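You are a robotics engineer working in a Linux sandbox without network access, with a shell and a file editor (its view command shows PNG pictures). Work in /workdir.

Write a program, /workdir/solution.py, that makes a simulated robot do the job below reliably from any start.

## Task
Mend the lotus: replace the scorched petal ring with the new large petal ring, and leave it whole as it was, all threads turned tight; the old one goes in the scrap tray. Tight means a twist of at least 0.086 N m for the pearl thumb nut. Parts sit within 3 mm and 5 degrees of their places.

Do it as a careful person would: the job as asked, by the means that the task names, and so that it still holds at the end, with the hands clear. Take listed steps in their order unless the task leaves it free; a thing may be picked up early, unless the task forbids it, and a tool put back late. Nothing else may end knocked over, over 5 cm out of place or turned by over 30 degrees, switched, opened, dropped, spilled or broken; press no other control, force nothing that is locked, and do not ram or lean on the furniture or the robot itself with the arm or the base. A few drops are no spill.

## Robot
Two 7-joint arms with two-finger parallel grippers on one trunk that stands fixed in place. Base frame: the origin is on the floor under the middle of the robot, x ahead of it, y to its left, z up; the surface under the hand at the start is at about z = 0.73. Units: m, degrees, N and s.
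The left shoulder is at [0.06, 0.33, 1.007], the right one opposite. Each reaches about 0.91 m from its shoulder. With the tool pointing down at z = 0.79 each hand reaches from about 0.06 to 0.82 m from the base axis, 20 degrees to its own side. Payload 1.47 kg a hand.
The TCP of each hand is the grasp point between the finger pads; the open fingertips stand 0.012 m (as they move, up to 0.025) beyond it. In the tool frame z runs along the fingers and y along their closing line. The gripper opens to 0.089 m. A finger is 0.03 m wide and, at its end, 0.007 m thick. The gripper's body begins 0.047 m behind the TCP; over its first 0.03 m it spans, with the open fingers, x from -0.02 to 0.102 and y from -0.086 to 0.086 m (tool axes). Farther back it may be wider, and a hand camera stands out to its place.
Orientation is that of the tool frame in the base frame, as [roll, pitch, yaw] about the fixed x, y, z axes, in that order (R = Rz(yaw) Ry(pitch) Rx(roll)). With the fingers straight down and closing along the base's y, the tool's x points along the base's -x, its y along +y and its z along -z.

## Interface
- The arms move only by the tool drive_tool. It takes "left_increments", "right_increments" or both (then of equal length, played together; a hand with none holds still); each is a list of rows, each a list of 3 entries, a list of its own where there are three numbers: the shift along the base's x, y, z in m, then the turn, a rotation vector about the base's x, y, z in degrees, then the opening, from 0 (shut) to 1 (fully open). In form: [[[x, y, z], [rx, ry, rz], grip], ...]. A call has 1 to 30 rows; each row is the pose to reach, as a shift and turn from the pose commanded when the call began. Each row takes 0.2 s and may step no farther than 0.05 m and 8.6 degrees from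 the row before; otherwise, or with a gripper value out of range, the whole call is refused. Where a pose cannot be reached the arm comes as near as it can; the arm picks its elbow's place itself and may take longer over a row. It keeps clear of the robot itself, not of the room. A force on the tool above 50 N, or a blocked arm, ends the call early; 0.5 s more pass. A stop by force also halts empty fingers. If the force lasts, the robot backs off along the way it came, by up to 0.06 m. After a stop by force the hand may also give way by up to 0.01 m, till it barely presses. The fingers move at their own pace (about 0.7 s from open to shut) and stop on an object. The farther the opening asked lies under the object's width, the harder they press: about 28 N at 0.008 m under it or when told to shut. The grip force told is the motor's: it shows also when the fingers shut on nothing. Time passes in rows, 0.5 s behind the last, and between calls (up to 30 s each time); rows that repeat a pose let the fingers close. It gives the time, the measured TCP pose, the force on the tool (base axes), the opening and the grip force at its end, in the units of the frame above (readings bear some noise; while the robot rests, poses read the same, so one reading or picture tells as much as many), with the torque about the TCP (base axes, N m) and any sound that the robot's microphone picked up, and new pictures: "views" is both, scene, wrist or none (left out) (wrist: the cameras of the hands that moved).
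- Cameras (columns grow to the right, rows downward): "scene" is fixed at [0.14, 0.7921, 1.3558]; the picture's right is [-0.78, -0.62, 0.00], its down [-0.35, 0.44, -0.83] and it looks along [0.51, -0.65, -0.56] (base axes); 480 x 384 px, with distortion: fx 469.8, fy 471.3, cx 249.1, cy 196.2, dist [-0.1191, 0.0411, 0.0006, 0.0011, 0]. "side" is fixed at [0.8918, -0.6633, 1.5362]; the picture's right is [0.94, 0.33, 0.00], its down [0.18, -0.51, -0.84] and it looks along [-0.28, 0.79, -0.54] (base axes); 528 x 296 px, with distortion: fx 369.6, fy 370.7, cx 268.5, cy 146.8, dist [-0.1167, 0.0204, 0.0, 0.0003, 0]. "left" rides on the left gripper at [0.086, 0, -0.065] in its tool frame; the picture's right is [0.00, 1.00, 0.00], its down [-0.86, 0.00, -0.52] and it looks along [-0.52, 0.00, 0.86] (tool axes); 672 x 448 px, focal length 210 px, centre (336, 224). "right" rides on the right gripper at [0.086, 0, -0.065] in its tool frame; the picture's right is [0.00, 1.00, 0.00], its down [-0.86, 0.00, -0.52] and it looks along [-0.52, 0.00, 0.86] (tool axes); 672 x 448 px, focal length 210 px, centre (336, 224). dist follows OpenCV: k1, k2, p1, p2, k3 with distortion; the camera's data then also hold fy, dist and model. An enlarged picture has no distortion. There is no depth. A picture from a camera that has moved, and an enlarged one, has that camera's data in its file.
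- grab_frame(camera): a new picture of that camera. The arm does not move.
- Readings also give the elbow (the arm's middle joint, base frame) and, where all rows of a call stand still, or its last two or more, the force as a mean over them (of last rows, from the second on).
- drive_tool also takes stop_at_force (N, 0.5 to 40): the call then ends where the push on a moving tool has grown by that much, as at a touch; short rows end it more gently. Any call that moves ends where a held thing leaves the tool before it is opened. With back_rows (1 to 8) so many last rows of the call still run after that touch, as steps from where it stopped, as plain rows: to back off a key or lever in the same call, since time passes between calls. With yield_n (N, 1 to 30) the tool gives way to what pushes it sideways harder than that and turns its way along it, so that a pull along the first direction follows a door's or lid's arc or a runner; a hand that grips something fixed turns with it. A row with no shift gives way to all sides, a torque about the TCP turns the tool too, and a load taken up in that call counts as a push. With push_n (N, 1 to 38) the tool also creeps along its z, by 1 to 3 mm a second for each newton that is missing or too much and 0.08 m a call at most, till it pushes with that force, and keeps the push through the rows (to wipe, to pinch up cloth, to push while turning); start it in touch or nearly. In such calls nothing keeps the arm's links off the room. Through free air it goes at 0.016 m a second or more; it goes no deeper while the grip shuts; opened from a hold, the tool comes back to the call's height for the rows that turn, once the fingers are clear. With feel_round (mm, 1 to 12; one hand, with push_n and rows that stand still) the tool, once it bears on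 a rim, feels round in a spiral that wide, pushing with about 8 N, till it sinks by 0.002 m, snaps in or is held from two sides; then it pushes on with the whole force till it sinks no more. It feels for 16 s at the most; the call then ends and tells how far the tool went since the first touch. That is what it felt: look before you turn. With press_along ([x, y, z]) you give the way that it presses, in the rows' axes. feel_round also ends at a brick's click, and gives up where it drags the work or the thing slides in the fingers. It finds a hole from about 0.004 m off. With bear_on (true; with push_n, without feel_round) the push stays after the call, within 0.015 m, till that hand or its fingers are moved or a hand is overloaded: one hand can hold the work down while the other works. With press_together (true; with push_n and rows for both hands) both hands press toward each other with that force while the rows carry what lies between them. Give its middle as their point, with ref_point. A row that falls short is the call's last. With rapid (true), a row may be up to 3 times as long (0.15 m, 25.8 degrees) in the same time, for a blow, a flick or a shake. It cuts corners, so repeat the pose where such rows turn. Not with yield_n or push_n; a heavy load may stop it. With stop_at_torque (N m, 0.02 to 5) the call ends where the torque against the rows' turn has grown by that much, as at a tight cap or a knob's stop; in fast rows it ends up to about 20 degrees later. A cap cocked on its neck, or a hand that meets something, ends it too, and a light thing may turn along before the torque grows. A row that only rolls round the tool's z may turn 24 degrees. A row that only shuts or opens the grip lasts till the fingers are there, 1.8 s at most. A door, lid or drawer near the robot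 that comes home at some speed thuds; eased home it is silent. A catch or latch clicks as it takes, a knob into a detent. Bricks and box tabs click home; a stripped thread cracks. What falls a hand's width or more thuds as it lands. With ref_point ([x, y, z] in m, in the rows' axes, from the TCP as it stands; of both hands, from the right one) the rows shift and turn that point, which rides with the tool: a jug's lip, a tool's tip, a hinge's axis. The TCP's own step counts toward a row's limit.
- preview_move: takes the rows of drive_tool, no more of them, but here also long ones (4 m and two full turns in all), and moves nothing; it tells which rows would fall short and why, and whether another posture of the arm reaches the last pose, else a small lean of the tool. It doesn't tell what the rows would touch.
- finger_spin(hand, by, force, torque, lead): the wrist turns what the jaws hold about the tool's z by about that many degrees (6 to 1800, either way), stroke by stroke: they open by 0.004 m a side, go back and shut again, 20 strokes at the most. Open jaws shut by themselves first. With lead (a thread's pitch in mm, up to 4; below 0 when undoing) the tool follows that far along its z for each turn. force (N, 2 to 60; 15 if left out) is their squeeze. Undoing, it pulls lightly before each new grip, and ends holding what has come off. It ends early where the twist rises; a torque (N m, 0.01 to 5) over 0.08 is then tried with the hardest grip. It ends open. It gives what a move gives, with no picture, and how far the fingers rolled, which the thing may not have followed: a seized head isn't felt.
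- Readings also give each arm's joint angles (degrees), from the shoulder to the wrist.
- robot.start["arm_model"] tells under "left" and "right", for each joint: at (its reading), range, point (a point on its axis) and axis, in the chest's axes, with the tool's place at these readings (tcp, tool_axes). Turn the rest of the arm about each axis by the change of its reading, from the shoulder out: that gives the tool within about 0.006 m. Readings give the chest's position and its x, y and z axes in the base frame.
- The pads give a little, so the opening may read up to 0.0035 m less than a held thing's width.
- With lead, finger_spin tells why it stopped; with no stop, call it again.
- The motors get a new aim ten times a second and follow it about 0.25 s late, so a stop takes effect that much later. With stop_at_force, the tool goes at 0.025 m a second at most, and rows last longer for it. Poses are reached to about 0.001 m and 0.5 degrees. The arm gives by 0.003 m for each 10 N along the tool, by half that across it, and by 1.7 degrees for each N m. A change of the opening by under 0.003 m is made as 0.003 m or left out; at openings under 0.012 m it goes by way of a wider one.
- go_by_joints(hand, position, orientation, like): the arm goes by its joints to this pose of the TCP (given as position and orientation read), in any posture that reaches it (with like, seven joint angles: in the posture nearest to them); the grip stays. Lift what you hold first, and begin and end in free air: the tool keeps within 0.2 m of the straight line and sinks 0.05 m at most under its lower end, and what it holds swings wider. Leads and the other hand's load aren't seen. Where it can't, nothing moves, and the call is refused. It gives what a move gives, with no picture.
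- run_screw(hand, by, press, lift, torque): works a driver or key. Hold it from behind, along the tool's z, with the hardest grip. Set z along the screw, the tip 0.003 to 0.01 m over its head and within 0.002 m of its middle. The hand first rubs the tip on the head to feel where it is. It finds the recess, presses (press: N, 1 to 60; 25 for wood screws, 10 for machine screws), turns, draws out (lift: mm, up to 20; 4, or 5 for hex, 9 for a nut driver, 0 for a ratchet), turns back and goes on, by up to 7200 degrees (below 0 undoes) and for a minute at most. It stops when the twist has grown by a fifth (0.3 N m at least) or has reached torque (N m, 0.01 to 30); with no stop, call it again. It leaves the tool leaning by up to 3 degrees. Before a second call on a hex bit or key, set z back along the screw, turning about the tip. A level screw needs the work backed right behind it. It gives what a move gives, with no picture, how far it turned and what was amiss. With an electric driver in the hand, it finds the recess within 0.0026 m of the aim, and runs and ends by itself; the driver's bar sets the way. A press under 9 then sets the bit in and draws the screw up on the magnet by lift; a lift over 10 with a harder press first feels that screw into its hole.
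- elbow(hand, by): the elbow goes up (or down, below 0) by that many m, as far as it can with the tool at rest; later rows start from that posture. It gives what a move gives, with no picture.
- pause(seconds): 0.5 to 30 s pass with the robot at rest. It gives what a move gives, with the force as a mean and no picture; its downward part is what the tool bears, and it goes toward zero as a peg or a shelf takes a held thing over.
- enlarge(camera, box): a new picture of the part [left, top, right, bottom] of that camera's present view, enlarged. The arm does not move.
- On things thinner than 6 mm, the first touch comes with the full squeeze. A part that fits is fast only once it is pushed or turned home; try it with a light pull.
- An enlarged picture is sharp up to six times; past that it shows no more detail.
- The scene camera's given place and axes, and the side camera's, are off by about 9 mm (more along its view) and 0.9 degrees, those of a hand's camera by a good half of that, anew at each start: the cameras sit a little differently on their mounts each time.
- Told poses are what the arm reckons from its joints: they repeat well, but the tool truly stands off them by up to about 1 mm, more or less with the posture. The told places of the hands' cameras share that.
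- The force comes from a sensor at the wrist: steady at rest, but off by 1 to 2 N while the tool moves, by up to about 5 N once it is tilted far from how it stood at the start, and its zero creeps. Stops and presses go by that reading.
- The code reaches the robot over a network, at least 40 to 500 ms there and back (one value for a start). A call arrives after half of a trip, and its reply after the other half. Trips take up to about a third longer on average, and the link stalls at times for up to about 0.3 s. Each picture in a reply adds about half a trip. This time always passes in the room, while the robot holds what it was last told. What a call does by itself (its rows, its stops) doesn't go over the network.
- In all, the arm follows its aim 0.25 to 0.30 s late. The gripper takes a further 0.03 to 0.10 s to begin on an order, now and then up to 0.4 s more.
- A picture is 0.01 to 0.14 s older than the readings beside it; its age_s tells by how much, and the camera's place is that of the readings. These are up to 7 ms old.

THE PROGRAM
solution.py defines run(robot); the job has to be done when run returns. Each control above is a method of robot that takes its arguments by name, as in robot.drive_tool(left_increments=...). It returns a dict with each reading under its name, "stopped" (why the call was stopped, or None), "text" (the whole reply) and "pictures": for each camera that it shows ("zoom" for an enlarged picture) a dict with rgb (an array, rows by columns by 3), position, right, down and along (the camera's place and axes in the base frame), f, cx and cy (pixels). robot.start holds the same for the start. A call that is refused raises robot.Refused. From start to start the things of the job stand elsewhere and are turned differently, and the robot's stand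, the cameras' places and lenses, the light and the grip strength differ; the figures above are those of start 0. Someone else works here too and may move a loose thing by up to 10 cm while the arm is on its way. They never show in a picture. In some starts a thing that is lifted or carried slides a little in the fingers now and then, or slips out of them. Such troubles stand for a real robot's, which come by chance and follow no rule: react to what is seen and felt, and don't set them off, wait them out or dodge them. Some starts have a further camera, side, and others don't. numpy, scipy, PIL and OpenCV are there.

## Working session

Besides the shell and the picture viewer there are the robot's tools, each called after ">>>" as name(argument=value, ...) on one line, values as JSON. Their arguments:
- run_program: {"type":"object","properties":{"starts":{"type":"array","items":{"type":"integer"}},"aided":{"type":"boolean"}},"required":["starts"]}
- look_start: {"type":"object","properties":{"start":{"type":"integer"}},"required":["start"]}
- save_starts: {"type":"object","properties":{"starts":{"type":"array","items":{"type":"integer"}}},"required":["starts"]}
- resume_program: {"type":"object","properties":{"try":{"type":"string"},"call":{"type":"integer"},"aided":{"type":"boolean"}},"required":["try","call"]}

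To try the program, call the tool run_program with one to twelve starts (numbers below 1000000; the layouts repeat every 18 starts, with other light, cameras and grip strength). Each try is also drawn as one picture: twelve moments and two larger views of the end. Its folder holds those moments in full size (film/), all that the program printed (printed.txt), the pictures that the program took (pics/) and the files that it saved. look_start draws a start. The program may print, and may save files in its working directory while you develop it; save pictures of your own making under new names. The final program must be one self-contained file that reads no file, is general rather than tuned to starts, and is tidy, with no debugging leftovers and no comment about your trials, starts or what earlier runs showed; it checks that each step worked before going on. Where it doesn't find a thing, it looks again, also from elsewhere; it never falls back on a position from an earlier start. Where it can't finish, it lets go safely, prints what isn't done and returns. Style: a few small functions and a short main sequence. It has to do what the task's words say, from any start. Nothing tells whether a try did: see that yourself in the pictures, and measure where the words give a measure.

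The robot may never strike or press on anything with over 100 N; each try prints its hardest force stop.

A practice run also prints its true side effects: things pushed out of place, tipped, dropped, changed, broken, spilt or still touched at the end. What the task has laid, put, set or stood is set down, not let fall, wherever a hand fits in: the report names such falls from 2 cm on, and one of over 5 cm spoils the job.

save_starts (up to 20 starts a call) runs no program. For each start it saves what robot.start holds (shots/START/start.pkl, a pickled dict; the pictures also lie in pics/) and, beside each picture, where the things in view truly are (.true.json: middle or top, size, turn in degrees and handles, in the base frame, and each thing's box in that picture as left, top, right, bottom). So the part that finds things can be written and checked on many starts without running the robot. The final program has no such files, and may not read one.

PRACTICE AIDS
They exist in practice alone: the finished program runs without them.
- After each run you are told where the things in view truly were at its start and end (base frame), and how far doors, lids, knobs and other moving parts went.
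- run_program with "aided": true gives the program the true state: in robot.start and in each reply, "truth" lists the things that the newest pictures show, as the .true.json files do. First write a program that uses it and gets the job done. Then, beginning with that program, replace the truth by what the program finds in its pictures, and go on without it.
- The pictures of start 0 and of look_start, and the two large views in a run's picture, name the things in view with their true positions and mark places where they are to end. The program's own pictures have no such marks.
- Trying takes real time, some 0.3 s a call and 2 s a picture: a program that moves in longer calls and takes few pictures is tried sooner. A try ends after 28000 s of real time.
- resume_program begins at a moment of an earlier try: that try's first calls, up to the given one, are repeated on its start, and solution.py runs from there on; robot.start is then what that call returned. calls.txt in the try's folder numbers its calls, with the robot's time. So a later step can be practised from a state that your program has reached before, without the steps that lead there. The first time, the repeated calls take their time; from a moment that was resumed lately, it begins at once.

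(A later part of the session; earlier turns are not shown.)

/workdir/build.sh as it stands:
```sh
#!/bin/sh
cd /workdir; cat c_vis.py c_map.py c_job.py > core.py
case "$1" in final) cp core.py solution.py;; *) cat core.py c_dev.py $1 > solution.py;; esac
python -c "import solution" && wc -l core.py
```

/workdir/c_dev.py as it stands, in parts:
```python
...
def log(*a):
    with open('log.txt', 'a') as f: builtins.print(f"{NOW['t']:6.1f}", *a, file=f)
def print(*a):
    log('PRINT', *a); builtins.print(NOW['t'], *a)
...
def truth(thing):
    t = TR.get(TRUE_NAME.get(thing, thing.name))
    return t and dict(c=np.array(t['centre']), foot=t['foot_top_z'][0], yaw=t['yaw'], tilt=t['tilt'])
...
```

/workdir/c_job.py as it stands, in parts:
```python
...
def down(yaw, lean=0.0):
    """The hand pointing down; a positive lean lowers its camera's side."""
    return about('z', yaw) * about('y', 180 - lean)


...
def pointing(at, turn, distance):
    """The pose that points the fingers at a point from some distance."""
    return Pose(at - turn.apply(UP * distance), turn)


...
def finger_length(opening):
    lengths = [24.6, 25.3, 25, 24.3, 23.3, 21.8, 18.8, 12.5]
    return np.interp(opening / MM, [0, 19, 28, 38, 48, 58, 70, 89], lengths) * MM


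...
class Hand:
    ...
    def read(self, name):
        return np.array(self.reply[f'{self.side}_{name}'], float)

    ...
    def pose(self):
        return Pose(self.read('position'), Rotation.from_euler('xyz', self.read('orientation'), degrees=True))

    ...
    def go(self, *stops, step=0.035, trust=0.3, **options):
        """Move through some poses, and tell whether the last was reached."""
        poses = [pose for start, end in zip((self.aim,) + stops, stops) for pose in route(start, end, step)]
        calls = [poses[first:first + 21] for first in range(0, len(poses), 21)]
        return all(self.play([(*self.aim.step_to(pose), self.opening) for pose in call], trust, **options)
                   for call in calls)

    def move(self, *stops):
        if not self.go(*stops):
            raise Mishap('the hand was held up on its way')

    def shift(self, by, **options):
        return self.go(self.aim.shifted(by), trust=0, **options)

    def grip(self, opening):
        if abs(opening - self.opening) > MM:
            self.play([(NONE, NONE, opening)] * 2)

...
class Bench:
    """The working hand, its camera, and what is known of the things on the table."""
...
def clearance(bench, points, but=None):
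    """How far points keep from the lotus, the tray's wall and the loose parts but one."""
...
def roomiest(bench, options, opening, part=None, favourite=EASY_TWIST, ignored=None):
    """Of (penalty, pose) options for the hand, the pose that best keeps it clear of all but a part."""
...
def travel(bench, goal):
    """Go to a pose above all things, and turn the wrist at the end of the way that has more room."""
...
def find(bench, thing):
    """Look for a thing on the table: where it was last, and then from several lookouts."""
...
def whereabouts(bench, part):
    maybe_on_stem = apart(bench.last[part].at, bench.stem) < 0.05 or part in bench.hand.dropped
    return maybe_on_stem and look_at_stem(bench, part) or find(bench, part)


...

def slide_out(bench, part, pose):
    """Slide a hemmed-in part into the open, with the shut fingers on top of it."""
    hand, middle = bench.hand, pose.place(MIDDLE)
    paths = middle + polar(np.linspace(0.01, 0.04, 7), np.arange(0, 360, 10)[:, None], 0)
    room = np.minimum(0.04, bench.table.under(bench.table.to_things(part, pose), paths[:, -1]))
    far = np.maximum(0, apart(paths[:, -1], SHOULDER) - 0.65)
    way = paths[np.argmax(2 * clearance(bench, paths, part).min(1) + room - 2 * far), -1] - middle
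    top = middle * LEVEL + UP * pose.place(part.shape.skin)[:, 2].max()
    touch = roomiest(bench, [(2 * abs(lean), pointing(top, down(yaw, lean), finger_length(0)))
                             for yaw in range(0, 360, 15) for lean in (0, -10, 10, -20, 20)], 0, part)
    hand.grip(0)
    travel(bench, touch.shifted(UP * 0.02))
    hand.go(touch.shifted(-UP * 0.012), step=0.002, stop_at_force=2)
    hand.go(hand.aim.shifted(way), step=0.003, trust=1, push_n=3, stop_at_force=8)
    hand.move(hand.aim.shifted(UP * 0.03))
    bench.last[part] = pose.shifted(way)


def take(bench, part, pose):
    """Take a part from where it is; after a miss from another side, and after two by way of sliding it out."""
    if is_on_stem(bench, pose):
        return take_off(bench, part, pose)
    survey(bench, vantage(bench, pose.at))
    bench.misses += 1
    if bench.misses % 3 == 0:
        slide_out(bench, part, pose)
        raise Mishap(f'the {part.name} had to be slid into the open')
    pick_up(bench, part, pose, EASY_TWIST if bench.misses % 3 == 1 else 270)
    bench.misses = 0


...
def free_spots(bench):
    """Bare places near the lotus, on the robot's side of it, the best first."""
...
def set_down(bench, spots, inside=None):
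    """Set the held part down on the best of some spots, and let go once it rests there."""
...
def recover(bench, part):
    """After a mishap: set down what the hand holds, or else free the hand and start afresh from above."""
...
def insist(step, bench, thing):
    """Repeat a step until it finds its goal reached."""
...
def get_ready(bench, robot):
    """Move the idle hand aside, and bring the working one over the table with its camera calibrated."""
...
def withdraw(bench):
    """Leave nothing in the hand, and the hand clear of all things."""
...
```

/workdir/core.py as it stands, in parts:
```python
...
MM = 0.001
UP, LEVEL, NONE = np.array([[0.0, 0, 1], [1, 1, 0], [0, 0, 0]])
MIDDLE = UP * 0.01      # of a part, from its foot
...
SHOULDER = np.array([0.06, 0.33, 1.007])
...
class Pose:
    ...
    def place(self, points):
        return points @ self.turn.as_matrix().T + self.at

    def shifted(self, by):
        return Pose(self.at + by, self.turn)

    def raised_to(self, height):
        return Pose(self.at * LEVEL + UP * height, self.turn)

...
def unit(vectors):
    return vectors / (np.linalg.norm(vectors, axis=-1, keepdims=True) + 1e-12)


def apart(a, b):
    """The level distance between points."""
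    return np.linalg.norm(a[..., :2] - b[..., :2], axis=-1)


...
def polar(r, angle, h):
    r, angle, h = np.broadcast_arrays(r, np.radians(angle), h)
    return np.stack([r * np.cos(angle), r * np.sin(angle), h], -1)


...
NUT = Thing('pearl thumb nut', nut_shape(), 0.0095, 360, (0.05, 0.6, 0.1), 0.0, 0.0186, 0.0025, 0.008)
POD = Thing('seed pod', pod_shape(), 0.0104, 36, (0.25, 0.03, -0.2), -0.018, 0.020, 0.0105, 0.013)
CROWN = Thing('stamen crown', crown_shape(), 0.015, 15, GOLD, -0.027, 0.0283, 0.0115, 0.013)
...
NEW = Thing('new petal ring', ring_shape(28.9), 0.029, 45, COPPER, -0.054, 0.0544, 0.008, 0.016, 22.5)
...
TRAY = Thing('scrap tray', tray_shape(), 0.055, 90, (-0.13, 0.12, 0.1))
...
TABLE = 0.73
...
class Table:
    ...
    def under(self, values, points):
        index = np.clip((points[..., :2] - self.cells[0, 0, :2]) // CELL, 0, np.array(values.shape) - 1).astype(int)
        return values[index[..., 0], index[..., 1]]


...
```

```bash
cd /workdir && python - <<'E'
s=open('c_job.py').read()
a=s.index('def slide_out'); b=s.index('def take(bench')
s=s[:a]+'''def push_out(bench, part, pose):
    """Push a hemmed-in part into the open with the edge of the shut fingers."""
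    hand, middle = bench.hand, pose.place(MIDDLE) * LEVEL + UP * (TABLE + 0.008)
    to_things, options = bench.table.to_things(part, pose), []
    for angle in range(0, 360, 10):
        path = middle + polar(np.linspace(0.01, 0.04, 4), angle, 0)
        room = min(0.04, bench.table.under(to_things, path[-1])) + min(0.03, clearance(bench, path, part).min())
        penalty = 2 * (0.07 - room + max(0, apart(path[-1], SHOULDER) - 0.65)) / MM
        behind = middle - polar(part.radius + 0.02, angle, 0)
        options += [(penalty + abs(lean), pointing(behind, down(angle + side, lean), finger_length(0)))
                    for side in (0, 180) for lean in (-20, -10, 0, 10, 20)]
    start = roomiest(bench, options, 0, part)
    way = unit((middle - start.place(UP * finger_length(0))) * LEVEL) * 0.045
    hand.grip(0)
    travel(bench, start.shifted(UP * 0.025))
    if hand.go(start, step=0.005, stop_at_force=3) and hand.shift(way, step=0.004, stop_at_force=5):
        bench.last[part] = pose.shifted(way)
    hand.move(hand.aim.shifted(UP * 0.03))


'''+s[b:]
s=s.replace("slide_out(bench, part, pose)","push_out(bench, part, pose)").replace("by way of sliding it out","by way of pushing it out").replace("had to be slid into","had to be pushed into")
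open('c_job.py','w').write(s)
s=open('c_dev.py').read().replace('slide_out','push_out'); open('c_dev.py','w').write(s)
E
cat > x_slide.py <<'E'


def MAIN(robot):
    rng = np.random.default_rng(int(abs(robot.start['left_position'][0] * 1e4 + robot.start['left_position'][1] * 1e7)) + 3)
    bench = Bench(robot); hand = bench.hand
    get_ready(bench, robot)
    insist(find_lotus, bench, NUT)
    insist(find, bench, NEW)
    insist(find, bench, TRAY)
    insist(clear, bench, NUT)
    spot = free_spots(bench)[0]
    out = unit((spot - bench.stem) * LEVEL); side = np.cross(UP, out)
    foot = bench.stem * LEVEL + UP * TABLE
    take(bench, NEW, find(bench, NEW)); set_down(bench, [foot + out * 0.103])
    def let_go(part):
        bench.last[part] = hand.pose * hand.hold
        hand.load = None; hand.grip(part.width + 0.004); robot.pause(seconds=1); hand.move(hand.aim.shifted(UP * 0.04)); recover(bench, part)
    for part, topple in ((POD, False), (POD, True), (NUT, True), (CROWN, False)):
        try:
            take(bench, part, whereabouts(bench, part))
            if topple:
                spot = free_spots(bench)[0]
                goal = roomiest(bench, [(0, Pose(spot, down(y, -60)).raised_to(TABLE + 0.05)) for y in range(0, 360, 15)], part.width + 0.012, part)
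                travel(bench, goal); let_go(part)
                take(bench, part, whereabouts(bench, part))
            ring = bench.last[NEW].at
            out = unit((ring - bench.stem) * LEVEL); side = np.cross(UP, out) * rng.choice([-1, 1])
            spot = foot + unit(out * 0.066 + side * 0.025) * (0.058 + part.radius)
            goals = [(0, Pose(spot - (down(y).apply(hand.hold.place(MIDDLE))) * LEVEL, down(y)).raised_to(TABLE + 0.049)) for y in rng.uniform(0, 360, 6)]
            travel(bench, roomiest(bench, goals, part.width + 0.004, part)); let_go(part)
            log('DROP', part.name, topple)
            bench.misses = 2 * rng.integers(2)
            insist(clear, bench, part)
            log('RESULT', part.name, 'ok', truth(part))
            find(bench, NEW)
        except (Unfinished, Mishap) as e:
            print('RESULT', part.name, 'FAILED', e)
            recover(bench, part)
    withdraw(bench)
E
./build.sh x_slide.py
```

```text
1273 core.py
```

>>> run_program(starts=[3,5,7], aided=true)

```text
start 3: the program ran to its end; ended at 969 s after 409 calls; force stops 0; side effects: none; picture: runs/019_start3/film.png
truly, at the start (base frame, m): large petal ring middle [0.68, 0.299, 0.741], turned -130.0 degrees; silver petal ring middle [0.648, 0.13, 0.804], turned -67.0 degrees; small petal ring middle [0.648, 0.13, 0.813], turned -90.0 degrees; gilt stamen crown middle [0.648, 0.13, 0.822], turned -67.0 degrees; jade seed pod middle [0.648, 0.13, 0.831], turned -90.0 degrees; pearl thumb nut middle [0.648, 0.13, 0.851], turned -90.0 degrees; scorched petal ring middle [0.648, 0.13, 0.795], turned -90.0 degrees; scrap dish top [0.767, 0.104, 0.734], turned 148.0 degrees; long roller middle [0.625, -0.191, 0.761],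 turned -180.0 degrees
truly, at the end (base frame, m): large petal ring middle [0.548, 0.17, 0.739], turned -118.0 degrees; silver petal ring middle [0.648, 0.13, 0.804], turned -67.0 degrees; small petal ring middle [0.648, 0.13, 0.813], turned -90.0 degrees; gilt stamen crown middle [0.558, 0.028, 0.739], turned -61.0 degrees; jade seed pod middle [0.605, 0.182, 0.74], turned -30.0 degrees; pearl thumb nut middle [0.477, 0.041, 0.741], turned 151.0 degrees; scorched petal ring middle [0.648, 0.13, 0.795], turned -90.0 degrees; scrap dish top [0.767, 0.104, 0.734], turned 148.0 degrees; scrap tray middle [0.767, 0.104, 0.742], turned 148.0 degrees; long roller middle [0.625, -0.191, 0.761], turned -180.0 degrees
281.2 the fingers met something on the way to the seed pod; trying again
453.2 RESULT seed pod FAILED the seed pod is not to be seen
631.9 RESULT seed pod FAILED the seed pod is not to be seen
775.3 the pearl thumb nut had to be pushed into the open; trying again
892.6 the stamen crown had to be pushed into the open; trying again

start 5: the program crashed; ended at 180 s after 113 calls; force stops 0; side effects: none; picture: runs/019_start5/film.png
truly, at the start (base frame, m): large petal ring middle [0.622, 0.213, 0.741], turned -22.0 degrees; silver petal ring middle [0.648, 0.08, 0.804], turned -67.0 degrees; small petal ring middle [0.648, 0.08, 0.813], turned -90.0 degrees; gilt stamen crown middle [0.648, 0.08, 0.822], turned -67.0 degrees; jade seed pod middle [0.648, 0.08, 0.831], turned -90.0 degrees; pearl thumb nut middle [0.648, 0.08, 0.851], turned -90.0 degrees; scorched petal ring middle [0.648, 0.08, 0.795], turned -90.0 degrees; scrap dish top [0.694, -0.072, 0.734], turned -94.0 degrees; long roller middle [0.625, -0.241,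 0.761], turned -180.0 degrees; roller rest middle [0.66, -0.24, 0.746], turned -90.0 degrees; short roller middle [0.697, -0.23, 0.761], turned -180.0 degrees; scrap tray middle [0.694, -0.072, 0.742], turned -94.0 degrees
truly, at the end (base frame, m): large petal ring middle [0.707, 0.241, 0.741], turned -26.0 degrees; silver petal ring middle [0.648, 0.08, 0.804], turned -67.0 degrees; small petal ring middle [0.648, 0.08, 0.813], turned -90.0 degrees; gilt stamen crown middle [0.648, 0.08, 0.822], turned -67.0 degrees; jade seed pod middle [0.648, 0.08, 0.831], turned -90.0 degrees; pearl thumb nut middle [0.515, 0.098, 0.741], turned 143.0 degrees; scorched petal ring middle [0.648, 0.08, 0.795], turned -90.0 degrees; scrap dish top [0.694, -0.072, 0.734], turned -94.0 degrees; scrap tray middle [0.694, -0.072, 0.742], turned -94.0 degrees; lotus leaflet middle [0.932, 0.193, 0.863], turned -91.0 degrees; bronze bearing middle [0.783, -0.17, 0.739], turned -90.0 degrees; long roller middle [0.625, -0.241, 0.761], turned -180.0 degrees; short roller middle [0.697, -0.23, 0.761], turned -180.0 degrees; bronze bearing middle [0.851, -0.17, 0.739], turned -90.0 degrees
Traceback (most recent call last):
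  File "solution.py", line 1353, in run
    try: MAIN(Spy(robot))
         ~~~~^^^^^^^^^^^^
  File "solution.py", line 1370, in MAIN
    take(bench, NEW, find(bench, NEW)); set_down(bench, [foot + out * 0.103])
    ~~~~^^^^^^^^^^^^^^^^^^^^^^^^^^^^^^
  File "solution.py", line 959, in take
    pick_up(bench, part, pose, EASY_TWIST if bench.misses % 3 == 1 else 270)
    ~~~~~~~^^^^^^^^^^^^^^^^^^^^^^^^^^^^^^^^^^^^^^^^^^^^^^^^^^^^^^^^^^^^^^^^^
  File "solution.py", line 1310, in g
    return f(*a, **k)
  File "solution.py", line 926, in pick_up
    close_on(hand, part, seen, grasp)
    ~~~~~~~~^^^^^^^^^^^^^^^^^^^^^^^^^
  File "solution.py", line 891, in close_on
    raise Mishap(f'the fingers missed the {part.name}')
<run_path>.Mishap: the fingers missed the new petal ring

start 7: the program ran to its end; ended at 1746 s after 805 calls; force stops 0; side effects: none; picture: runs/019_start7/film.png
truly, at the start (base frame, m): large petal ring middle [0.524, 0.281, 0.741], turned 83.0 degrees; silver petal ring middle [0.548, 0.13, 0.804], turned -67.0 degrees; small petal ring middle [0.548, 0.13, 0.813], turned -90.0 degrees; gilt stamen crown middle [0.548, 0.13, 0.822], turned -67.0 degrees; jade seed pod middle [0.548, 0.13, 0.831], turned -90.0 degrees; pearl thumb nut middle [0.548, 0.13, 0.851], turned -90.0 degrees; scorched petal ring middle [0.548, 0.13, 0.795], turned -90.0 degrees; scrap dish top [0.495, -0.004, 0.734], turned -54.0 degrees; scrap tray middle [0.495, -0.004, 0.742], turned -54.0 degrees; long roller middle [0.525, -0.191, 0.761], turned -180.0 degrees; short roller middle [0.597, -0.18, 0.761], turned -180.0 degrees; roller rest middle [0.56, -0.19, 0.746], turned -90.0 degrees
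truly, at the end (base frame, m): large petal ring middle [0.443, 0.16, 0.739], turned 57.0 degrees; silver petal ring middle [0.548, 0.129, 0.804], turned -61.0 degrees; small petal ring middle [0.548, 0.129, 0.813], turned -91.0 degrees; gilt stamen crown middle [0.48, 0.14, 0.739], turned 85.0 degrees; jade seed pod middle [0.488, 0.113, 0.739], turned 53.0 degrees; pearl thumb nut middle [0.469, 0.118, 0.739], turned 158.0 degrees; scorched petal ring middle [0.548, 0.13, 0.795], turned -84.0 degrees; scrap dish top [0.495, -0.004, 0.734], turned -54.0 degrees; long roller middle [0.525, -0.191, 0.761], turned -180.0 degrees; scrap tray middle [0.495, -0.004, 0.742], turned -54.0 degrees; roller rest middle [0.56, -0.19, 0.746], turned -90.0 degrees; short roller middle [0.597, -0.18, 0.761], turned -180.0 degrees; lotus leaflet middle [0.868, 0.191, 0.863], turned -91.0 degrees
n; trying again
788.1 the fingers met something on the way to the seed pod; trying again
788.1 RESULT seed pod FAILED the fingers met something on the way to the seed pod
910.0 the pearl thumb nut had to be pushed into the open; trying again
933.0 the fingers met something on the way to the pearl thumb nut; trying again
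955.4 the fingers met something on the way to the pearl thumb nut; trying again
979.8 the pearl thumb nut had to be pushed into the open; trying again
1003.8 the fingers met something on the way to the pearl thumb nut; trying again
1025.3 the fingers met something on the way to the pearl thumb nut; trying again
1050.3 the pearl thumb nut had to be pushed into the open; trying again
1076.5 the fingers met something on the way to the pearl thumb nut; trying again
1098.6 the fingers met something on the way to the pearl thumb nut; trying again
1122.8 the pearl thumb nut had to be pushed into the open; trying again
1145.9 the fingers met something on the way to the pearl thumb nut; trying again
1169.6 the fingers met something on the way to the pearl thumb nut; trying again
1193.5 the pearl thumb nut had to be pushed into the open; trying again
1217.3 the fingers met something on the way to the pearl thumb nut; trying again
1217.3 RESULT pearl thumb nut FAILED the fingers met something on the way to the pearl thumb nut
1283.2 the fingers met something on the way to the stamen crown; trying again
1320.9 the fingers met something on the way to the stamen crown; trying again
1355.4 the stamen crown had to be pushed into the open; trying again
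1391.1 the fingers met something on the way to the stamen crown; trying again
1427.6 the fingers met something on the way to the stamen crown; trying again
1459.5 the stamen crown had to be pushed into the open; trying again
1496.8 the fingers met something on the way to the stamen crown; trying again
1532.5 the fingers met something on the way to the stamen crown; trying again
1564.8 the stamen crown had to be pushed into the open; trying again
1601.8 the fingers met something on the way to the stamen crown; trying again
1635.0 the fingers met something on the way to the stamen crown; trying again
1665.9 the stamen crown had to be pushed into the open; trying again
1702.5 the fingers met something on the way to the stamen crown; trying again
1737.7 the fingers met something on the way to the stamen crown; trying again
1737.7 RESULT stamen crown FAILED the fingers met something on the way to the stamen crown
```

```bash
cd /workdir && awk '$1>250 && $1<470' runs/019_start3/log.txt | grep -v 'best.*920.0' | grep -E -v '^ *[0-9.]+ +\. d .*0\.9[12][0-9]+\]' | cut -c1-170 | head -70
```

```text
 251.9     . d 2 [0.5783 0.1258 0.819] [179.7 -0.1 -164.9] [0.0 0.0 -0.3] 0.0241 0.1  
 251.9 > recover seed pod
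 253.3     . d 2 [0.5787 0.1259 0.8186] [179.9 -0.1 -164.9] [0.0 0.0 -0.1] 0.0318 0.0  
 255.7     . d 8 [0.5782 0.1253 1.0789] [179.9 -0.1 -164.9] [-0.2 -0.3 -0.5] 0.0318 0.1  
 257.1 DROP seed pod False
 257.1 > clear seed pod
 257.1 > survey
 260.0   wide 021_wide
 260.0   see 022 seed pod OK 0.57 (578.5 129.7 738.0 y68.4 t73.5) ERR -1.3 -0.3 14.0 yaw -15.6 truetilt 70 n=190 3.1s
 260.0 > survey
 266.1   wide 023_wide
 266.1 > pick_up seed pod
 266.1   best (579.4 136.3 759.9 y-126.6 t160.0) twist 254 z [ 0.2   0.27 -0.94] awk 22 0.1s
 276.9     . d 14 [0.5803 0.1358 0.7897] [-179.9 -20.0 53.4] [-0.1 -0.4 0.5] 0.0352 0.0 [56, 33, -33, 112, -4, 36, 86] 
 276.9   see 024 seed pod OK 0.58 (579.2 130.6 736.9 y68.6 t70.5) ERR -0.7 0.5 12.9 yaw -15.4 truetilt 70 n=12 0.9s
 279.2     . d 1 [0.5795 0.1374 0.7896] [-179.9 -20.0 53.4] [-0.5 0.0 0.1] 0.0352 0.0  
 281.2     . d 7 [0.5798 0.1376 0.7712] [-179.9 -20.0 53.5] [-1.4 1.0 1.0] 0.0348 0.0  TOUCH
 281.2 PRINT the fingers met something on the way to the seed pod; trying again
 281.2 > recover seed pod
 283.8     . d 9 [0.58 0.1371 1.0797] [180.0 -19.9 53.8] [-0.4 0.0 -0.2] 0.0352 0.1 [59, 14, -36, 87, -12, 78, 80] 
 289.4 > clear seed pod
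 289.4 > survey
 292.1   wide 025_wide
 292.1   see 026 seed pod NO 0.39 (575.0 140.9 738.6 y-26.8 t76.0) ERR -0.2 -1.0 14.6 yaw -2.8 truetilt 70 n=190 3.3s
 292.1   see 027 seed pod NO 0.29 (591.9 140.2 744.7 y165.9 t106.7) ERR 0.5 4.3 20.7 yaw 9.9 truetilt 70 n=190 2.7s
 292.1   see 028 seed pod NO 0.27 (524.5 67.6 747.7 y25.6 t178.3) ERR -58.6 -70.6 23.7 yaw 13.6 truetilt 70 n=190 2.7s
 292.1   see 029 seed pod NO 0.32 (658.3 229.3 744.9 y-91.4 t109.5) ERR 75.1 82.8 20.9 yaw 4.6 truetilt 70 n=190 3.6s
 292.1   see 030 seed pod NO 0.35 (747.0 -143.4 740.8 y46.2 t90.0) ERR 170.2 -274.9 16.8 yaw -1.8 truetilt 70 n=190 3.0s
 292.1   see 031 seed pod NO 0.36 (575.7 229.1 745.0 y-89.6 t109.4) ERR -7.2 82.6 21.0 yaw 6.4 truetilt 70 n=190 3.2s
 292.1 > survey
 318.9     . d 9 [0.5203 0.2007 1.0799] [-179.9 0.1 -173.8] [0.0 0.1 -0.2] 0.0352 0.1 [32, 0, -16, 99, 0, 82, -158] 
 318.9   wide 032_wide
 318.9   see 033 seed pod NO 0.31 (591.3 137.4 745.1 y150.7 t107.7) ERR 0.8 3.6 21.1 yaw -5.3 truetilt 70 n=190 3.1s
 318.9   see 034 seed pod NO 0.31 (587.7 133.4 745.2 y145.8 t108.0) ERR -2.4 0.2 21.2 yaw -10.2 truetilt 70 n=190 3.1s
 318.9   see 035 seed pod NO 0.21 (524.8 69.5 747.9 y25.1 t178.0) ERR -58.1 -68.3 23.9 yaw 13.1 truetilt 70 n=190 3.0s
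 318.9   see 036 seed pod NO 0.19 (765.2 -119.8 748.5 y-56.4 t123.7) ERR 186.3 -264.1 24.5 yaw 3.6 truetilt 70 n=190 2.7s
 318.9 > survey
 336.7     . d 5 [0.6408 0.1706 1.0397] [179.9 -0.3 -173.4] [-0.3 -0.1 -0.2] 0.0352 0.0  
 336.7   wide 037_wide
 336.7   see 038 seed pod NO 0.32 (584.5 132.7 741.0 y143.6 t92.9) ERR -5.8 0.0 17.0 yaw -12.4 truetilt 70 n=190 2.5s
 336.7   see 039 seed pod NO 0.33 (584.3 132.5 740.8 y143.6 t92.6) ERR -5.9 -0.1 16.8 yaw -12.4 truetilt 70 n=190 3.1s
 336.7   see 040 seed pod NO 0.23 (526.1 69.6 748.0 y18.0 t178.5) ERR -57.0 -68.6 24.0 yaw 6.0 truetilt 70 n=190 3.1s
 336.7   see 041 seed pod NO 0.26 (601.8 168.3 738.9 y-41.5 t82.7) ERR 25.5 24.4 14.9 yaw -17.5 truetilt 70 n=190 3.5s
 336.7 > survey
 356.4     . d 13 [0.3798 0.1198 1.0] [179.9 0.3 -178.0] [-0.1 0.1 -0.1] 0.0352 0.1 [48, -18, -12, 130, -4, 68, -141] 
 356.4   wide 042_wide
 356.4   see 043 seed pod NO 0.43 (565.8 140.0 738.9 y87.1 t80.1) ERR -16.8 10.9 14.9 yaw 3.1 truetilt 70 n=190 3.6s
 356.4   see 044 seed pod NO 0.22 (527.9 69.7 747.7 y34.3 t179.3) ERR -55.0 -68.4 23.7 yaw -13.7 truetilt 70 n=190 3.3s
 356.4 > survey
 370.9     . d 21 [0.6006 0.0999 0.9802] [179.9 -0.1 -68.8] [-0.4 -0.3 0.0] 0.0352 0.1 [50, 26, -34, 85, 15, 74, -55] 
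 373.1     . d 7 [0.6005 0.1004 0.9801] [179.9 -0.1 -23.0] [-0.5 -0.3 0.0] 0.0352 0.1  
 373.1   wide 045_wide
 373.1   see 046 seed pod NO 0.33 (583.7 135.1 745.3 y-7.7 t105.6) ERR 9.3 -4.1 21.3 yaw 16.3 truetilt 70 n=190 3.6s
 373.1   see 047 seed pod NO 0.30 (584.9 135.7 745.0 y-13.2 t105.9) ERR 10.3 -4.2 21.0 yaw 10.8 truetilt 70 n=190 2.5s
 373.1   see 048 seed pod NO 0.28 (590.1 160.2 744.9 y-31.6 t108.6) ERR 14.3 17.7 20.9 yaw -7.6 truetilt 70 n=190 2.7s
 373.1   see 049 seed pod NO 0.24 (526.2 69.9 748.1 y26.2 t179.1) ERR -56.8 -68.0 24.1 yaw 14.2 truetilt 70 n=190 2.3s
 373.1   see 050 seed pod NO 0.31 (582.3 228.9 744.8 y-89.6 t112.5) ERR -0.6 82.6 20.8 yaw 6.4 truetilt 70 n=190 2.7s
 373.1 > survey
 396.6     . d 21 [0.5499 -0.0499 1.0001] [-179.9 0.1 -144.5] [-0.7 -0.3 0.2] 0.0352 0.1 [48, 31, -15, 70, 8, 80, -111] 
 398.6     . d 6 [0.5497 -0.0502 0.9998] [-179.9 0.2 177.3] [-0.6 -0.1 -0.1] 0.0352 0.0  
 398.6   wide 051_wide
 398.6   see 052 seed pod NO 0.34 (578.5 130.1 738.5 y68.9 t75.6) ERR -1.4 0.2 14.5 yaw -15.1 truetilt 70 n=190 2.5s
 398.6   see 053 seed pod NO 0.41 (578.4 130.3 738.5 y68.5 t73.5) ERR -1.5 0.3 14.5 yaw -15.5 truetilt 70 n=190 3.2s
 398.6   see 054 seed pod NO 0.19 (525.1 70.8 748.0 y16.6 t178.1) ERR -58.1 -67.0 24.0 yaw 4.6 truetilt 70 n=190 2.8s
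 398.6 > survey
 414.3     . d 17 [0.5197 0.3304 1.0] [-180.0 -0.1 -145.2] [-0.5 -0.3 -0.3] 0.0352 0.0 [26, -3, -25, 115, -2, 68, -144] 
 414.3   wide 055_wide
 414.3   see 056 seed pod NO 0.42 (573.3 151.1 740.4 y-152.1 t93.2) ERR -17.7 8.9 16.4 yaw 15.9 truetilt 70 n=190 2.9s
 414.3   see 057 seed pod NO 0.29 (584.0 148.1 748.3 y-103.5 t121.9) ERR -0.8 2.6 24.3 yaw -7.5 truetilt 70 n=190 2.7s
 414.3   see 058 seed pod NO 0.24 (526.0 65.8 748.1 y17.2 t178.6) ERR -57.1 -72.4 24.1 yaw 5.2 truetilt 70 n=190 3.9s
```

```bash
cd /workdir && awk '$1>200 && $1<420' runs/019_start7/log.txt | grep -v 'best.*920.0' | grep -E -v '^ *[0-9.]+ +\. d .*0\.9[12][0-9]+\]| NO |survey|wide' | cut -c1-170 | head -90
```

```text
 201.9     . d 13 [0.4525 0.1685 0.7608] [180.0 0.0 -165.1] [-0.2 -0.2 0.0] 0.0544 18.4 [45, 16, -21, 138, 12, 28, -151] TOUCH
 203.2     . d 2 [0.4525 0.1684 0.7608] [180.0 0.0 -165.1] [0.0 -0.2 -0.1] 0.0661 0.1  
 204.1     . d 1 [0.4524 0.168 0.7812] [180.0 0.1 -165.1] [-0.1 -0.1 0.2] 0.0661 0.0  
 205.4     . d 2 [0.4523 0.1682 0.7808] [180.0 0.0 -165.1] [-0.1 0.0 -0.4] 0.04 0.0  
 207.9     . d 9 [0.5477 0.1297 0.8933] [180.0 0.0 -167.2] [0.0 -0.1 0.2] 0.04 0.0 [45, 17, -25, 110, 8, 55, -151] 
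 207.9   see 017 seed pod OK 0.73 (548.0 129.6 822.0 y18.1 t0.4) ERR 0.0 -0.3 0.0 yaw 0.1 truetilt 0 n=5 1.0s
 207.9 > take_off seed pod
 210.5     . d 2 [0.5472 0.1297 0.8929] [180.0 0.1 -167.2] [-0.3 -0.3 0.3] 0.032 0.1  
 211.4     . d 1 [0.5472 0.1296 0.893] [-180.0 0.1 -161.9] [-0.3 0.0 0.2] 0.032 0.1  
 213.7     . d 8 [0.5483 0.1296 0.8572] [-180.0 0.0 -161.9] [-0.2 0.3 0.1] 0.032 0.0  
 214.9     . d 2 [0.5479 0.1294 0.8575] [-180.0 0.1 -161.9] [-0.3 0.0 0.0] 0.02 18.9  
 216.9     . d 6 [0.5475 0.1301 0.8865] [-179.9 0.1 -161.9] [-0.2 -0.1 -0.2] 0.02 18.7  
 216.9   best (497.2 176.4 779.0 y-48.8 t180.0) twist 331 z [ 0. -0. -1.] awk 30 0.0s
 226.9     . d 21 [0.4966 0.1767 0.8915] [-179.9 0.0 131.4] [0.0 -0.1 -0.3] 0.02 18.7 [52, 5, -33, 125, 4, 51, 148] 
 228.4     . d 4 [0.4977 0.1766 0.7782] [-179.9 0.0 131.3] [-0.3 -0.2 0.0] 0.02 18.6  
 229.7     . d 2 [0.4974 0.1765 0.7784] [-179.9 0.0 131.3] [-0.3 -0.1 0.0] 0.0239 0.0  
 232.5     . d 2 [0.4969 0.1764 0.8196] [-179.9 0.0 131.3] [-0.6 0.0 -0.3] 0.0239 0.0  
 232.5 > recover seed pod
 233.8     . d 2 [0.497 0.1763 0.8195] [-179.9 0.0 131.3] [-0.4 0.0 -0.1] 0.032 0.1  
 236.2     . d 8 [0.4967 0.1763 1.08] [-180.0 0.0 131.3] [0.2 -0.1 -0.1] 0.032 0.0  
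 243.2 DROP seed pod False
 243.2 > clear seed pod
 245.7     . d 9 [0.4975 0.1761 0.92] [-179.8 0.1 -165.0] [-0.1 -0.2 0.3] 0.032 0.0 [43, 2, -24, 123, 1, 55, -146] 
 245.7   see 019 seed pod OK 0.71 (497.4 176.1 728.9 y29.9 t0.2) ERR -0.7 0.1 -1.1 yaw -0.1 truetilt 0 n=190 2.3s
 250.4 > push_out seed pod
 250.4   best (510.6 212.6 761.1 y70.0 t160.0) twist 85 z [-0.12 -0.32 -0.94] awk 5 0.2s
 256.6     . d 16 [0.5115 0.2128 0.786] [-180.0 -20.0 -109.8] [0.1 0.0 0.2] 0.0 21.2 [33, 22, -26, 123, 40, 49, -132] 
 258.5     . d 6 [0.5108 0.2125 0.761] [180.0 -19.9 -109.8] [-0.3 0.1 0.0] 0.0 21.2  
 261.6     . d 12 [0.4957 0.1697 0.7606] [180.0 -19.9 -109.8] [0.1 0.2 -0.2] 0.0 21.5 [37, 24, -24, 125, 45, 44, -131] 
 262.5     . d 1 [0.4948 0.1699 0.7912] [180.0 -19.9 -109.8] [-0.2 -0.4 -0.2] 0.0 21.7  
 262.5 PRINT the seed pod had to be pushed into the open; trying again
 262.5 > recover seed pod
 264.0     . d 2 [0.4951 0.1701 0.7913] [180.0 -19.9 -109.8] [-0.2 -0.2 -0.5] 0.032 0.0  
 266.5     . d 9 [0.4954 0.1696 1.0794] [180.0 -19.9 -109.7] [-0.1 0.0 -0.5] 0.032 0.1 [37, -2, -26, 102, 19, 83, -102] 
 268.5 > clear seed pod
 271.5   see 022 seed pod OK 0.74 (483.8 138.9 729.4 y25.4 t0.1) ERR -0.2 -0.1 -0.6 yaw 0.4 truetilt 0 n=190 3.2s
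 277.4 > pick_up seed pod
 277.4   best (479.3 143.7 764.0 y-46.6 t160.0) twist 337 z [ 0.23 -0.25 -0.94] awk 30 0.2s
 284.8     . d 21 [0.4794 0.1435 0.8933] [180.0 0.1 -7.8] [-0.2 -0.2 -0.1] 0.0347 0.2 [42, 3, -18, 126, 1, 51, 15] 
 289.7     . d 21 [0.4795 0.1436 0.8934] [-180.0 19.7 133.5] [-0.6 -0.2 -0.5] 0.0347 0.1 [52, -7, -30, 143, 11, 25, 146] 
 291.1     . d 3 [0.4789 0.1443 0.7939] [-179.9 20.2 133.5] [-0.2 0.2 -0.3] 0.0347 0.0  
 291.1   see 024 seed pod OK 0.70 (484.2 139.4 729.9 y25.3 t0.2) ERR 0.2 0.4 -0.1 yaw 0.3 truetilt 0 n=12 1.0s
 293.2     . d 1 [0.4793 0.1443 0.7938] [-179.9 20.2 133.5] [-0.1 0.1 0.0] 0.0347 0.0  
 295.3     . d 6 [0.4797 0.145 0.7693] [-179.9 20.1 133.0] [-1.6 0.6 1.1] 0.0347 0.1  TOUCH
 296.2     . d 1 [0.4801 0.145 0.7706] [-179.9 20.1 133.1] [-0.1 0.0 -0.1] 0.0347 0.0  
 297.7     . d 2 [0.4804 0.1442 0.7703] [-179.9 20.1 133.1] [-0.2 0.3 0.0] 0.0196 18.3  
 298.6     . d 1 [0.4802 0.1443 0.7826] [-179.9 20.1 133.1] [-0.5 0.2 -0.4] 0.0196 18.8  
 298.6 > park
 302.7 > set_down
 302.7   best (394.8 261.0 770.4 y-30.0 t160.0) twist 342 z [ 0.3  -0.17 -0.94] awk 31 0.1s
 308.4     . d 19 [0.3943 0.2605 0.7843] [-179.9 19.9 150.2] [-0.4 -0.5 -0.3] 0.0196 18.9 [66, -9, -54, 169, 19, -3, 142] 
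 310.9     . d 13 [0.3948 0.2608 0.7699] [-179.9 20.1 150.2] [-0.7 -0.3 -0.4] 0.02 16.8 [96, -9, -85, 169, 18, -8, 141] TOUCH
 312.2     . d 2 [0.3948 0.2608 0.7698] [-179.9 20.1 150.2] [-0.7 -0.4 -0.2] 0.032 0.1  
 313.2     . d 1 [0.3946 0.2607 0.79] [-179.9 20.0 150.2] [-0.3 0.0 0.2] 0.032 0.0  
 313.2 > clear seed pod
 324.5   see 027 seed pod OK 0.74 (400.5 256.8 728.7 y8.0 t0.2) ERR -0.5 -0.2 -1.3 yaw -0.0 truetilt 0 n=190 3.4s
 324.5 RESULT seed pod ok {'c': array([0.401, 0.257, 0.739]), 'foot': 0.73, 'yaw': -136.0, 'tilt': 0}
 331.4   see 029 new petal ring OK 0.67 (450.9 168.6 728.1 y34.1 t0.2) ERR -0.1 -0.3 -1.9 yaw 0.1 truetilt 0 n=24 1.8s
 336.6   see 031 seed pod OK 0.74 (400.4 256.8 728.6 y8.0 t0.3) ERR -0.5 -0.1 -1.4 yaw -0.0 truetilt 0 n=190 3.0s
 342.1 > pick_up seed pod
 342.1   best (400.5 256.9 764.3 y8.0 t180.0) twist 20 z [ 0.  0. -1.] awk 1 0.0s
 346.1     . d 7 [0.4007 0.2569 0.7942] [-180.0 -0.5 -172.2] [-0.1 -0.3 0.2] 0.0353 0.1  
 346.1   see 033 seed pod OK 0.79 (400.5 257.2 729.6 y7.9 t0.3) ERR -0.5 0.2 -0.4 yaw -0.1 truetilt 0 n=12 0.9s
 348.2     . d 1 [0.4002 0.2569 0.7943] [180.0 -0.3 -172.2] [-0.4 -0.3 0.0] 0.0353 0.1  
 350.2     . d 6 [0.4008 0.2574 0.7656] [180.0 -0.3 -172.2] [-0.3 0.0 0.2] 0.0353 0.2  
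 351.5     . d 2 [0.4005 0.2572 0.7656] [179.8 0.2 -172.2] [-0.2 0.0 0.2] 0.0203 18.7  
 352.4     . d 1 [0.4003 0.2572 0.7772] [179.8 0.2 -172.2] [-0.4 0.1 -0.5] 0.0203 18.4  
 352.4   best (358.0 48.0 780.0 y60.0 t120.0) twist 103 z [-0.43 -0.75 -0.5 ] awk 7 0.0s
 362.0     . d 18 [0.3578 0.0479 0.7792] [-179.9 -59.9 -119.8] [-0.6 0.1 -0.5] 0.0203 18.1 [124, -70, -113, 138, -14, 36, -100] 
 363.3     . d 2 [0.3577 0.0479 0.7797] [-179.9 -59.9 -119.8] [-0.4 0.0 -0.4] 0.0245 0.0  
 366.0     . d 2 [0.3576 0.0482 0.8199] [-179.9 -59.8 -119.8] [-0.8 -0.1 0.0] 0.0245 0.1  
 366.0 > recover seed pod
 367.3     . d 2 [0.358 0.0482 0.82] [-179.8 -59.9 -119.8] [-0.5 -0.3 -0.2] 0.0324 0.0  
 369.6     . d 8 [0.3579 0.0481 1.0811] [-179.8 -59.7 -119.8] [-0.6 0.2 -0.2] 0.0324 0.0  
 376.2   see 036 seed pod OK 0.61 (356.0 13.1 738.6 y33.0 t74.5) ERR -0.8 0.9 12.6 yaw 2.0 truetilt 73 n=190 2.7s
 384.9     . d 2 [0.3554 0.013 0.92] [-179.9 0.1 164.8] [-0.7 0.0 0.2] 0.0324 0.1  
 384.9 > pick_up seed pod
 384.9   best (370.3 22.5 760.8 y-147.0 t165.0) twist 258 z [-0.22 -0.14 -0.97] awk 22 0.0s
 386.6     . d 2 [0.3556 0.0131 0.92] [-179.9 0.1 164.8] [-0.8 0.0 0.2] 0.0324 0.0  
 395.2     . d 15 [0.3703 0.0217 0.7911] [-179.9 15.1 32.7] [-0.6 -0.4 0.2] 0.0324 0.1 [26, 15, 14, 131, 17, 41, 59] 
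 395.2   see 038 seed pod OK 0.57 (357.7 13.0 737.1 y33.4 t73.1) ERR 0.9 0.7 11.1 yaw 2.4 truetilt 73 n=12 0.8s
 397.2     . d 1 [0.3715 0.0227 0.7913] [180.0 15.0 33.5] [-0.7 -0.3 -0.1] 0.0324 0.1  
 399.3     . d 7 [0.372 0.0224 0.7599] [180.0 15.0 33.5] [-0.5 -0.6 -0.2] 0.0324 0.1  
 401.7     . d 2 [0.372 0.0224 0.7597] [180.0 15.0 33.5] [-0.6 -0.6 -0.2] 0.0196 16.5  
 402.7     . d 1 [0.3718 0.0225 0.7719] [180.0 15.0 33.5] [-0.8 0.0 -0.4] 0.0196 16.5  
 402.7   best (495.6 177.6 779.0 y-42.9 t180.0) twist 336 z [ 0. -0. -1.] awk 30 0.0s
 410.5     . d 10 [0.4954 0.177 0.7791] [-180.0 0.1 136.9] [-0.5 -0.3 -0.1] 0.0196 16.4 [12, 17, 7, 130, -4, 33, 159] 
 411.8     . d 2 [0.4958 0.1773 0.7788] [-180.0 0.0 136.9] [-0.6 -0.1 -0.1] 0.0239 0.1  
 414.6     . d 2 [0.4949 0.1777 0.8192] [-180.0 0.1 136.9] [-0.8 0.1 -0.3] 0.0239 0.1  
 414.6 > recover seed pod
```

```bash
cd /workdir && awk '$1>414 && $1<620' runs/019_start7/log.txt | grep -v 'best.*920.0' | grep -E -v '^ *[0-9.]+ +\. d .*(0\.9[12][0-9]+|1\.0[78][0-9]+|0\.89[0-9]+)\]| NO |survey|wide|recover|clear' | cut -c1-150 | head -60; cat d2.py | head -60
```

```text
 414.6     . d 2 [0.4949 0.1777 0.8192] [-180.0 0.1 136.9] [-0.8 0.1 -0.3] 0.0239 0.1  
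 415.8     . d 2 [0.4951 0.1778 0.8192] [-180.0 0.0 136.9] [-1.1 0.2 0.0] 0.032 0.0  
 425.1 DROP seed pod True
 427.7   see 041 seed pod OK 0.59 (475.8 197.3 745.9 y25.6 t179.4) ERR -0.3 0.2 15.9 yaw 11.6 truetilt 180 n=190 2.5s
 437.7 > push_out seed pod
 437.7   best (470.5 227.2 762.6 y100.0 t180.0) twist 114 z [-0.  0. -1.] awk 8 0.5s
 444.4     . d 17 [0.47 0.2277 0.7876] [179.8 0.1 -80.2] [-0.7 -0.1 -0.2] 0.0 21.3 [16, 10, -2, 138, 1, 32, -67] 
 446.3     . d 6 [0.4707 0.2271 0.7631] [179.8 0.0 -80.2] [-0.6 0.1 0.2] 0.0 21.3  
 449.4     . d 12 [0.4781 0.1828 0.7624] [179.9 0.1 -80.3] [-0.7 0.0 -0.3] 0.0 21.9 [20, 17, 0, 134, 0, 29, -61] 
 450.3     . d 1 [0.478 0.1828 0.7926] [179.9 0.0 -80.2] [-1.0 0.8 -0.2] 0.0 21.8  
 450.3 PRINT the seed pod had to be pushed into the open; trying again
 451.8     . d 2 [0.4785 0.1825 0.7921] [179.9 0.0 -80.2] [-0.8 0.3 0.3] 0.032 0.0  
 459.7   see 044 seed pod OK 0.60 (486.3 158.6 746.3 y9.6 t179.4) ERR 10.2 -38.4 16.3 yaw -4.4 truetilt 180 n=190 3.3s
 465.4 > pick_up seed pod
 465.4   best (480.0 157.6 757.2 y9.6 t160.0) twist 32 z [ 0.34  0.06 -0.94] awk 0 0.1s
 469.6     . d 9 [0.4794 0.1573 0.7875] [179.8 19.9 -170.4] [-0.9 -0.2 0.1] 0.0347 0.0 [21, 11, 0, 143, -48, 14, -104] 
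 469.6 PRINT the seed pod is no longer where it was; trying again
 477.4   see 048 seed pod OK 0.58 (486.6 158.5 746.3 y17.4 t179.6) ERR 10.6 -38.5 16.3 yaw 3.4 truetilt 180 n=190 2.2s
 482.1 > pick_up seed pod
 482.1   best (480.6 156.7 757.2 y17.4 t160.0) twist 40 z [ 0.33  0.1  -0.94] awk 0 0.2s
 485.8     . d 9 [0.4801 0.1558 0.787] [-179.9 20.1 -162.3] [-1.1 -0.2 -0.3] 0.0347 0.1 [23, 11, 0, 141, -48, 17, -95] 
 485.8 PRINT the seed pod is no longer where it was; trying again
 489.6     . d 9 [0.4807 0.1561 1.08] [-179.9 20.0 -162.4] [-0.9 0.1 -0.3] 0.0347 0.1 [24, -16, 4, 120, -15, 63, -129] 
 493.6   see 052 seed pod OK 0.59 (486.3 158.6 746.3 y17.6 t179.8) ERR 10.3 -38.4 16.3 yaw 3.6 truetilt 180 n=190 3.4s
 499.6 > push_out seed pod
 499.6   best (493.0 196.8 761.1 y80.0 t160.0) twist 97 z [-0.06 -0.34 -0.94] awk 6 0.6s
 506.6     . d 17 [0.4928 0.1969 0.786] [179.9 -20.0 -99.9] [-1.0 0.1 0.2] 0.0 22.7 [15, 16, -4, 131, 36, 39, -118] 
 508.3     . d 5 [0.4931 0.1972 0.7613] [-180.0 -20.0 -99.9] [-0.4 0.3 -0.2] 0.0 22.4  
 511.4     . d 12 [0.485 0.1537 0.7615] [180.0 -20.0 -99.6] [-2.8 3.7 0.5] 0.0 22.6 [18, 20, 0, 131, 39, 33, -116] 
 512.4     . d 1 [0.4847 0.1522 0.7917] [180.0 -20.0 -99.9] [-1.2 0.3 -0.3] 0.0 22.7  
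 512.4 PRINT the seed pod had to be pushed into the open; trying again
 513.9     . d 2 [0.4848 0.1526 0.7915] [180.0 -20.0 -99.9] [-1.0 0.2 0.1] 0.032 0.0  
 521.6   see 055 seed pod OK 0.57 (479.8 123.6 746.0 y8.4 t179.9) ERR -0.3 -0.4 16.0 yaw -4.6 truetilt 180 n=190 2.2s
 526.7 > pick_up seed pod
 526.7   best (475.3 119.2 757.2 y44.4 t160.0) twist 71 z [ 0.24  0.24 -0.94] awk 4 0.2s
 528.6     . d 2 [0.4794 0.1238 0.92] [179.9 -0.2 -165.0] [-0.6 0.0 -0.2] 0.0347 0.0  
 531.7     . d 12 [0.4756 0.1191 0.7878] [-179.9 19.9 -135.6] [-1.0 0.3 0.0] 0.0347 0.0 [30, 16, 2, 132, -38, 34, -71] 
 531.7   see 057 seed pod OK 0.55 (479.7 123.1 747.9 y4.6 t179.8) ERR -0.3 -1.0 17.9 yaw -8.4 truetilt 180 n=12 1.0s
 533.9     . d 1 [0.4751 0.1192 0.7871] [-180.0 19.9 -139.5] [-1.0 0.4 -0.4] 0.0347 0.0  
 535.9     . d 7 [0.4743 0.1196 0.7666] [180.0 19.9 -139.3] [-1.3 0.2 0.1] 0.0347 0.0  TOUCH
 535.9 PRINT the fingers met something on the way to the seed pod; trying again
 543.6   see 059 seed pod OK 0.56 (479.6 123.5 746.4 y35.1 t179.9) ERR -0.4 -0.5 16.4 yaw -13.9 truetilt 180 n=190 2.7s
 548.7 > pick_up seed pod
 548.7   best (474.5 119.9 757.2 y35.1 t160.0) twist 62 z [ 0.28  0.2  -0.94] awk 3 0.2s
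 552.4     . d 11 [0.4745 0.1196 0.7872] [-179.8 19.9 -144.6] [-0.7 0.1 -0.4] 0.0347 0.1 [30, 14, 1, 134, -41, 29, -78] 
 552.4   see 061 seed pod OK 0.56 (479.7 123.3 748.0 y38.9 t179.8) ERR -0.3 -0.8 18.0 yaw -10.1 truetilt 180 n=12 0.9s
 554.5     . d 1 [0.4751 0.1194 0.7876] [-179.7 20.1 -141.4] [-0.9 -0.2 -0.3] 0.0347 0.1  
 556.6     . d 7 [0.4741 0.1191 0.7657] [-179.8 20.1 -140.9] [-1.1 0.6 0.5] 0.0347 0.1  TOUCH
 556.6 PRINT the fingers met something on the way to the seed pod; trying again
 559.1     . d 9 [0.4745 0.1192 1.08] [180.0 20.1 -141.1] [-0.4 0.0 -0.5] 0.0347 0.1 [30, -8, 6, 110, -19, 73, -100] 
 564.0   see 063 seed pod OK 0.58 (479.8 123.4 746.2 y17.3 t179.9) ERR -0.2 -0.6 16.2 yaw 4.3 truetilt 180 n=190 3.5s
 569.9 > push_out seed pod
 569.9   best (460.3 100.1 762.6 y50.0 t180.0) twist 80 z [ 0.  0. -1.] awk 4 0.3s
 575.5     . d 11 [0.4603 0.1001 0.787] [179.9 0.0 -130.3] [-0.9 0.3 -0.2] 0.0 22.4 [28, 16, 2, 130, -1, 34, -100] 
 577.2     . d 5 [0.4606 0.0997 0.7631] [179.9 0.1 -129.8] [-0.7 0.1 -0.6] 0.0 22.8  
 580.2     . d 12 [0.4837 0.1274 0.764] [-180.0 0.1 -129.8] [-0.9 0.1 1.8] 0.0 22.5 [24, 20, 1, 129, -1, 31, -103] TOUCH
 581.1     . d 1 [0.4825 0.1272 0.7924] [179.9 0.0 -129.8] [-1.1 0.4 -0.5] 0.0 22.6  
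 581.1 PRINT the seed pod had to be pushed into the open; trying again
 582.6     . d 2 [0.4832 0.1271 0.7928] [-180.0 0.1 -129.8] [-1.0 0.5 -0.4] 0.032 0.0  
 590.0   see 067 seed pod OK 0.58 (488.9 152.1 746.4 y0.0 t179.5) ERR -0.2 0.1 16.4 yaw -8.0 truetilt 180 n=190 3.0s
import pickle, glob, time, numpy as np, cv2
from PIL import Image
from core import *
from dev import draw, sheet, ID
cv2.setNumThreads(1)
BYNAME={t.name:t for t in (NUT,POD,CROWN,SMALL,SILVER,NEW,OLD,TRAY)}
TRUE_NAME = {POD: 'jade seed pod', CROWN: 'gilt stamen crown', NEW: 'large petal ring'}
def P(t): return Pose(np.array(t[0]),Rotation.from_quat(t[1]))
def load(run):
    L=pickle.load(open(run+'/log.pkl','rb'))
    for e in L: e['run']=run
    return L
def view(e):
    c=P(e['cam']); M=c.turn.as_matrix()
    v=View(dict(rgb=np.array(Image.open(f"{e['run']}/{e['name']}.png").convert('RGB')),f=e['f'],cx=e['centre'][0]+.5,cy=e['centre'][1]+.5,position=c.at,right=M[:,0],down=M[:,1],along=M[:,2]),ID)
    v.horizon=e['horizon']; return v
def tp(e,th):
    t=e['truth'][TRUE_NAME.get(th,th.name)]
    return Pose(np.array([*t['centre'][:2],t['foot_top_z'][0]]),about('z',t['yaw']))
def show(p): return 'None' if p is None else f"({p.at[0]*1000:.1f} {p.at[1]*1000:.1f} {p.at[2]*1000:.1f} y{p.yaw:.1f} t{p.tilt:.1f})"
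```

```bash
cd /workdir && export OMP_NUM_THREADS=1; grep -E ' (469.6|485.8) +see' runs/019_start7/log.txt | cut -c1-150; grep -n "def draw" -A22 dev.py | head -50; grep -n "def sheet" -A12 dev.py
```

```text
 469.6   see 046 seed pod NO 0.42 (488.3 159.1 746.9 y4.4 t179.2) ERR 12.3 -38.0 16.9 yaw -9.6 truetilt 180 n=12 0.9s
 485.8   see 050 seed pod NO 0.48 (486.9 159.1 747.6 y12.1 t179.0) ERR 10.8 -38.0 17.6 yaw -1.9 truetilt 180 n=12 1.1s
22:def draw(view, shp, pose, k=2, half=None, img=None):
23-    if img is None: img = cv2.resize(view.rgb, None, fx=k, fy=k, interpolation=cv2.INTER_CUBIC)
24-    _, px, _, d = outline(view, shp, pose)
25-    for (u, v), dd in zip((px + 0.5) * k - 0.5, d):
26-        cv2.circle(img, (int(round(u * 4)), int(round(v * 4))), 4, (0, 255, 255) if dd else (255, 0, 255), -1, cv2.LINE_AA, 2)
27-    if half:
28-        c = ((view.project(pose.place(UP * 0.01)) + .5) * k); h = int(half * 1000 * view.scale(pose.at) * k)
29-        img = cv2.getRectSubPix(img, (2 * h, 2 * h), (float(c[0]), float(c[1])))
30-    return img
31-def sheet(imgs, name, cols=3, size=500):
32-    o = Image.new('RGB', (size * cols, size * ((len(imgs) + cols - 1) // cols)))
33-    for k, i in enumerate(imgs):
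34-        i = Image.fromarray(i); s = size / max(i.size)
35-        o.paste(i.resize((int(i.width * s), int(i.height * s)), Image.LANCZOS), (k % cols * size, k // cols * size))
36-    o.save(name)
37-def vec(p): return np.r_[p.at*1000, p.turn.as_rotvec(degrees=True)]
31:def sheet(imgs, name, cols=3, size=500):
32-    o = Image.new('RGB', (size * cols, size * ((len(imgs) + cols - 1) // cols)))
33-    for k, i in enumerate(imgs):
34-        i = Image.fromarray(i); s = size / max(i.size)
35-        o.paste(i.resize((int(i.width * s), int(i.height * s)), Image.LANCZOS), (k % cols * size, k // cols * size))
36-    o.save(name)
37-def vec(p): return np.r_[p.at*1000, p.turn.as_rotvec(degrees=True)]
```

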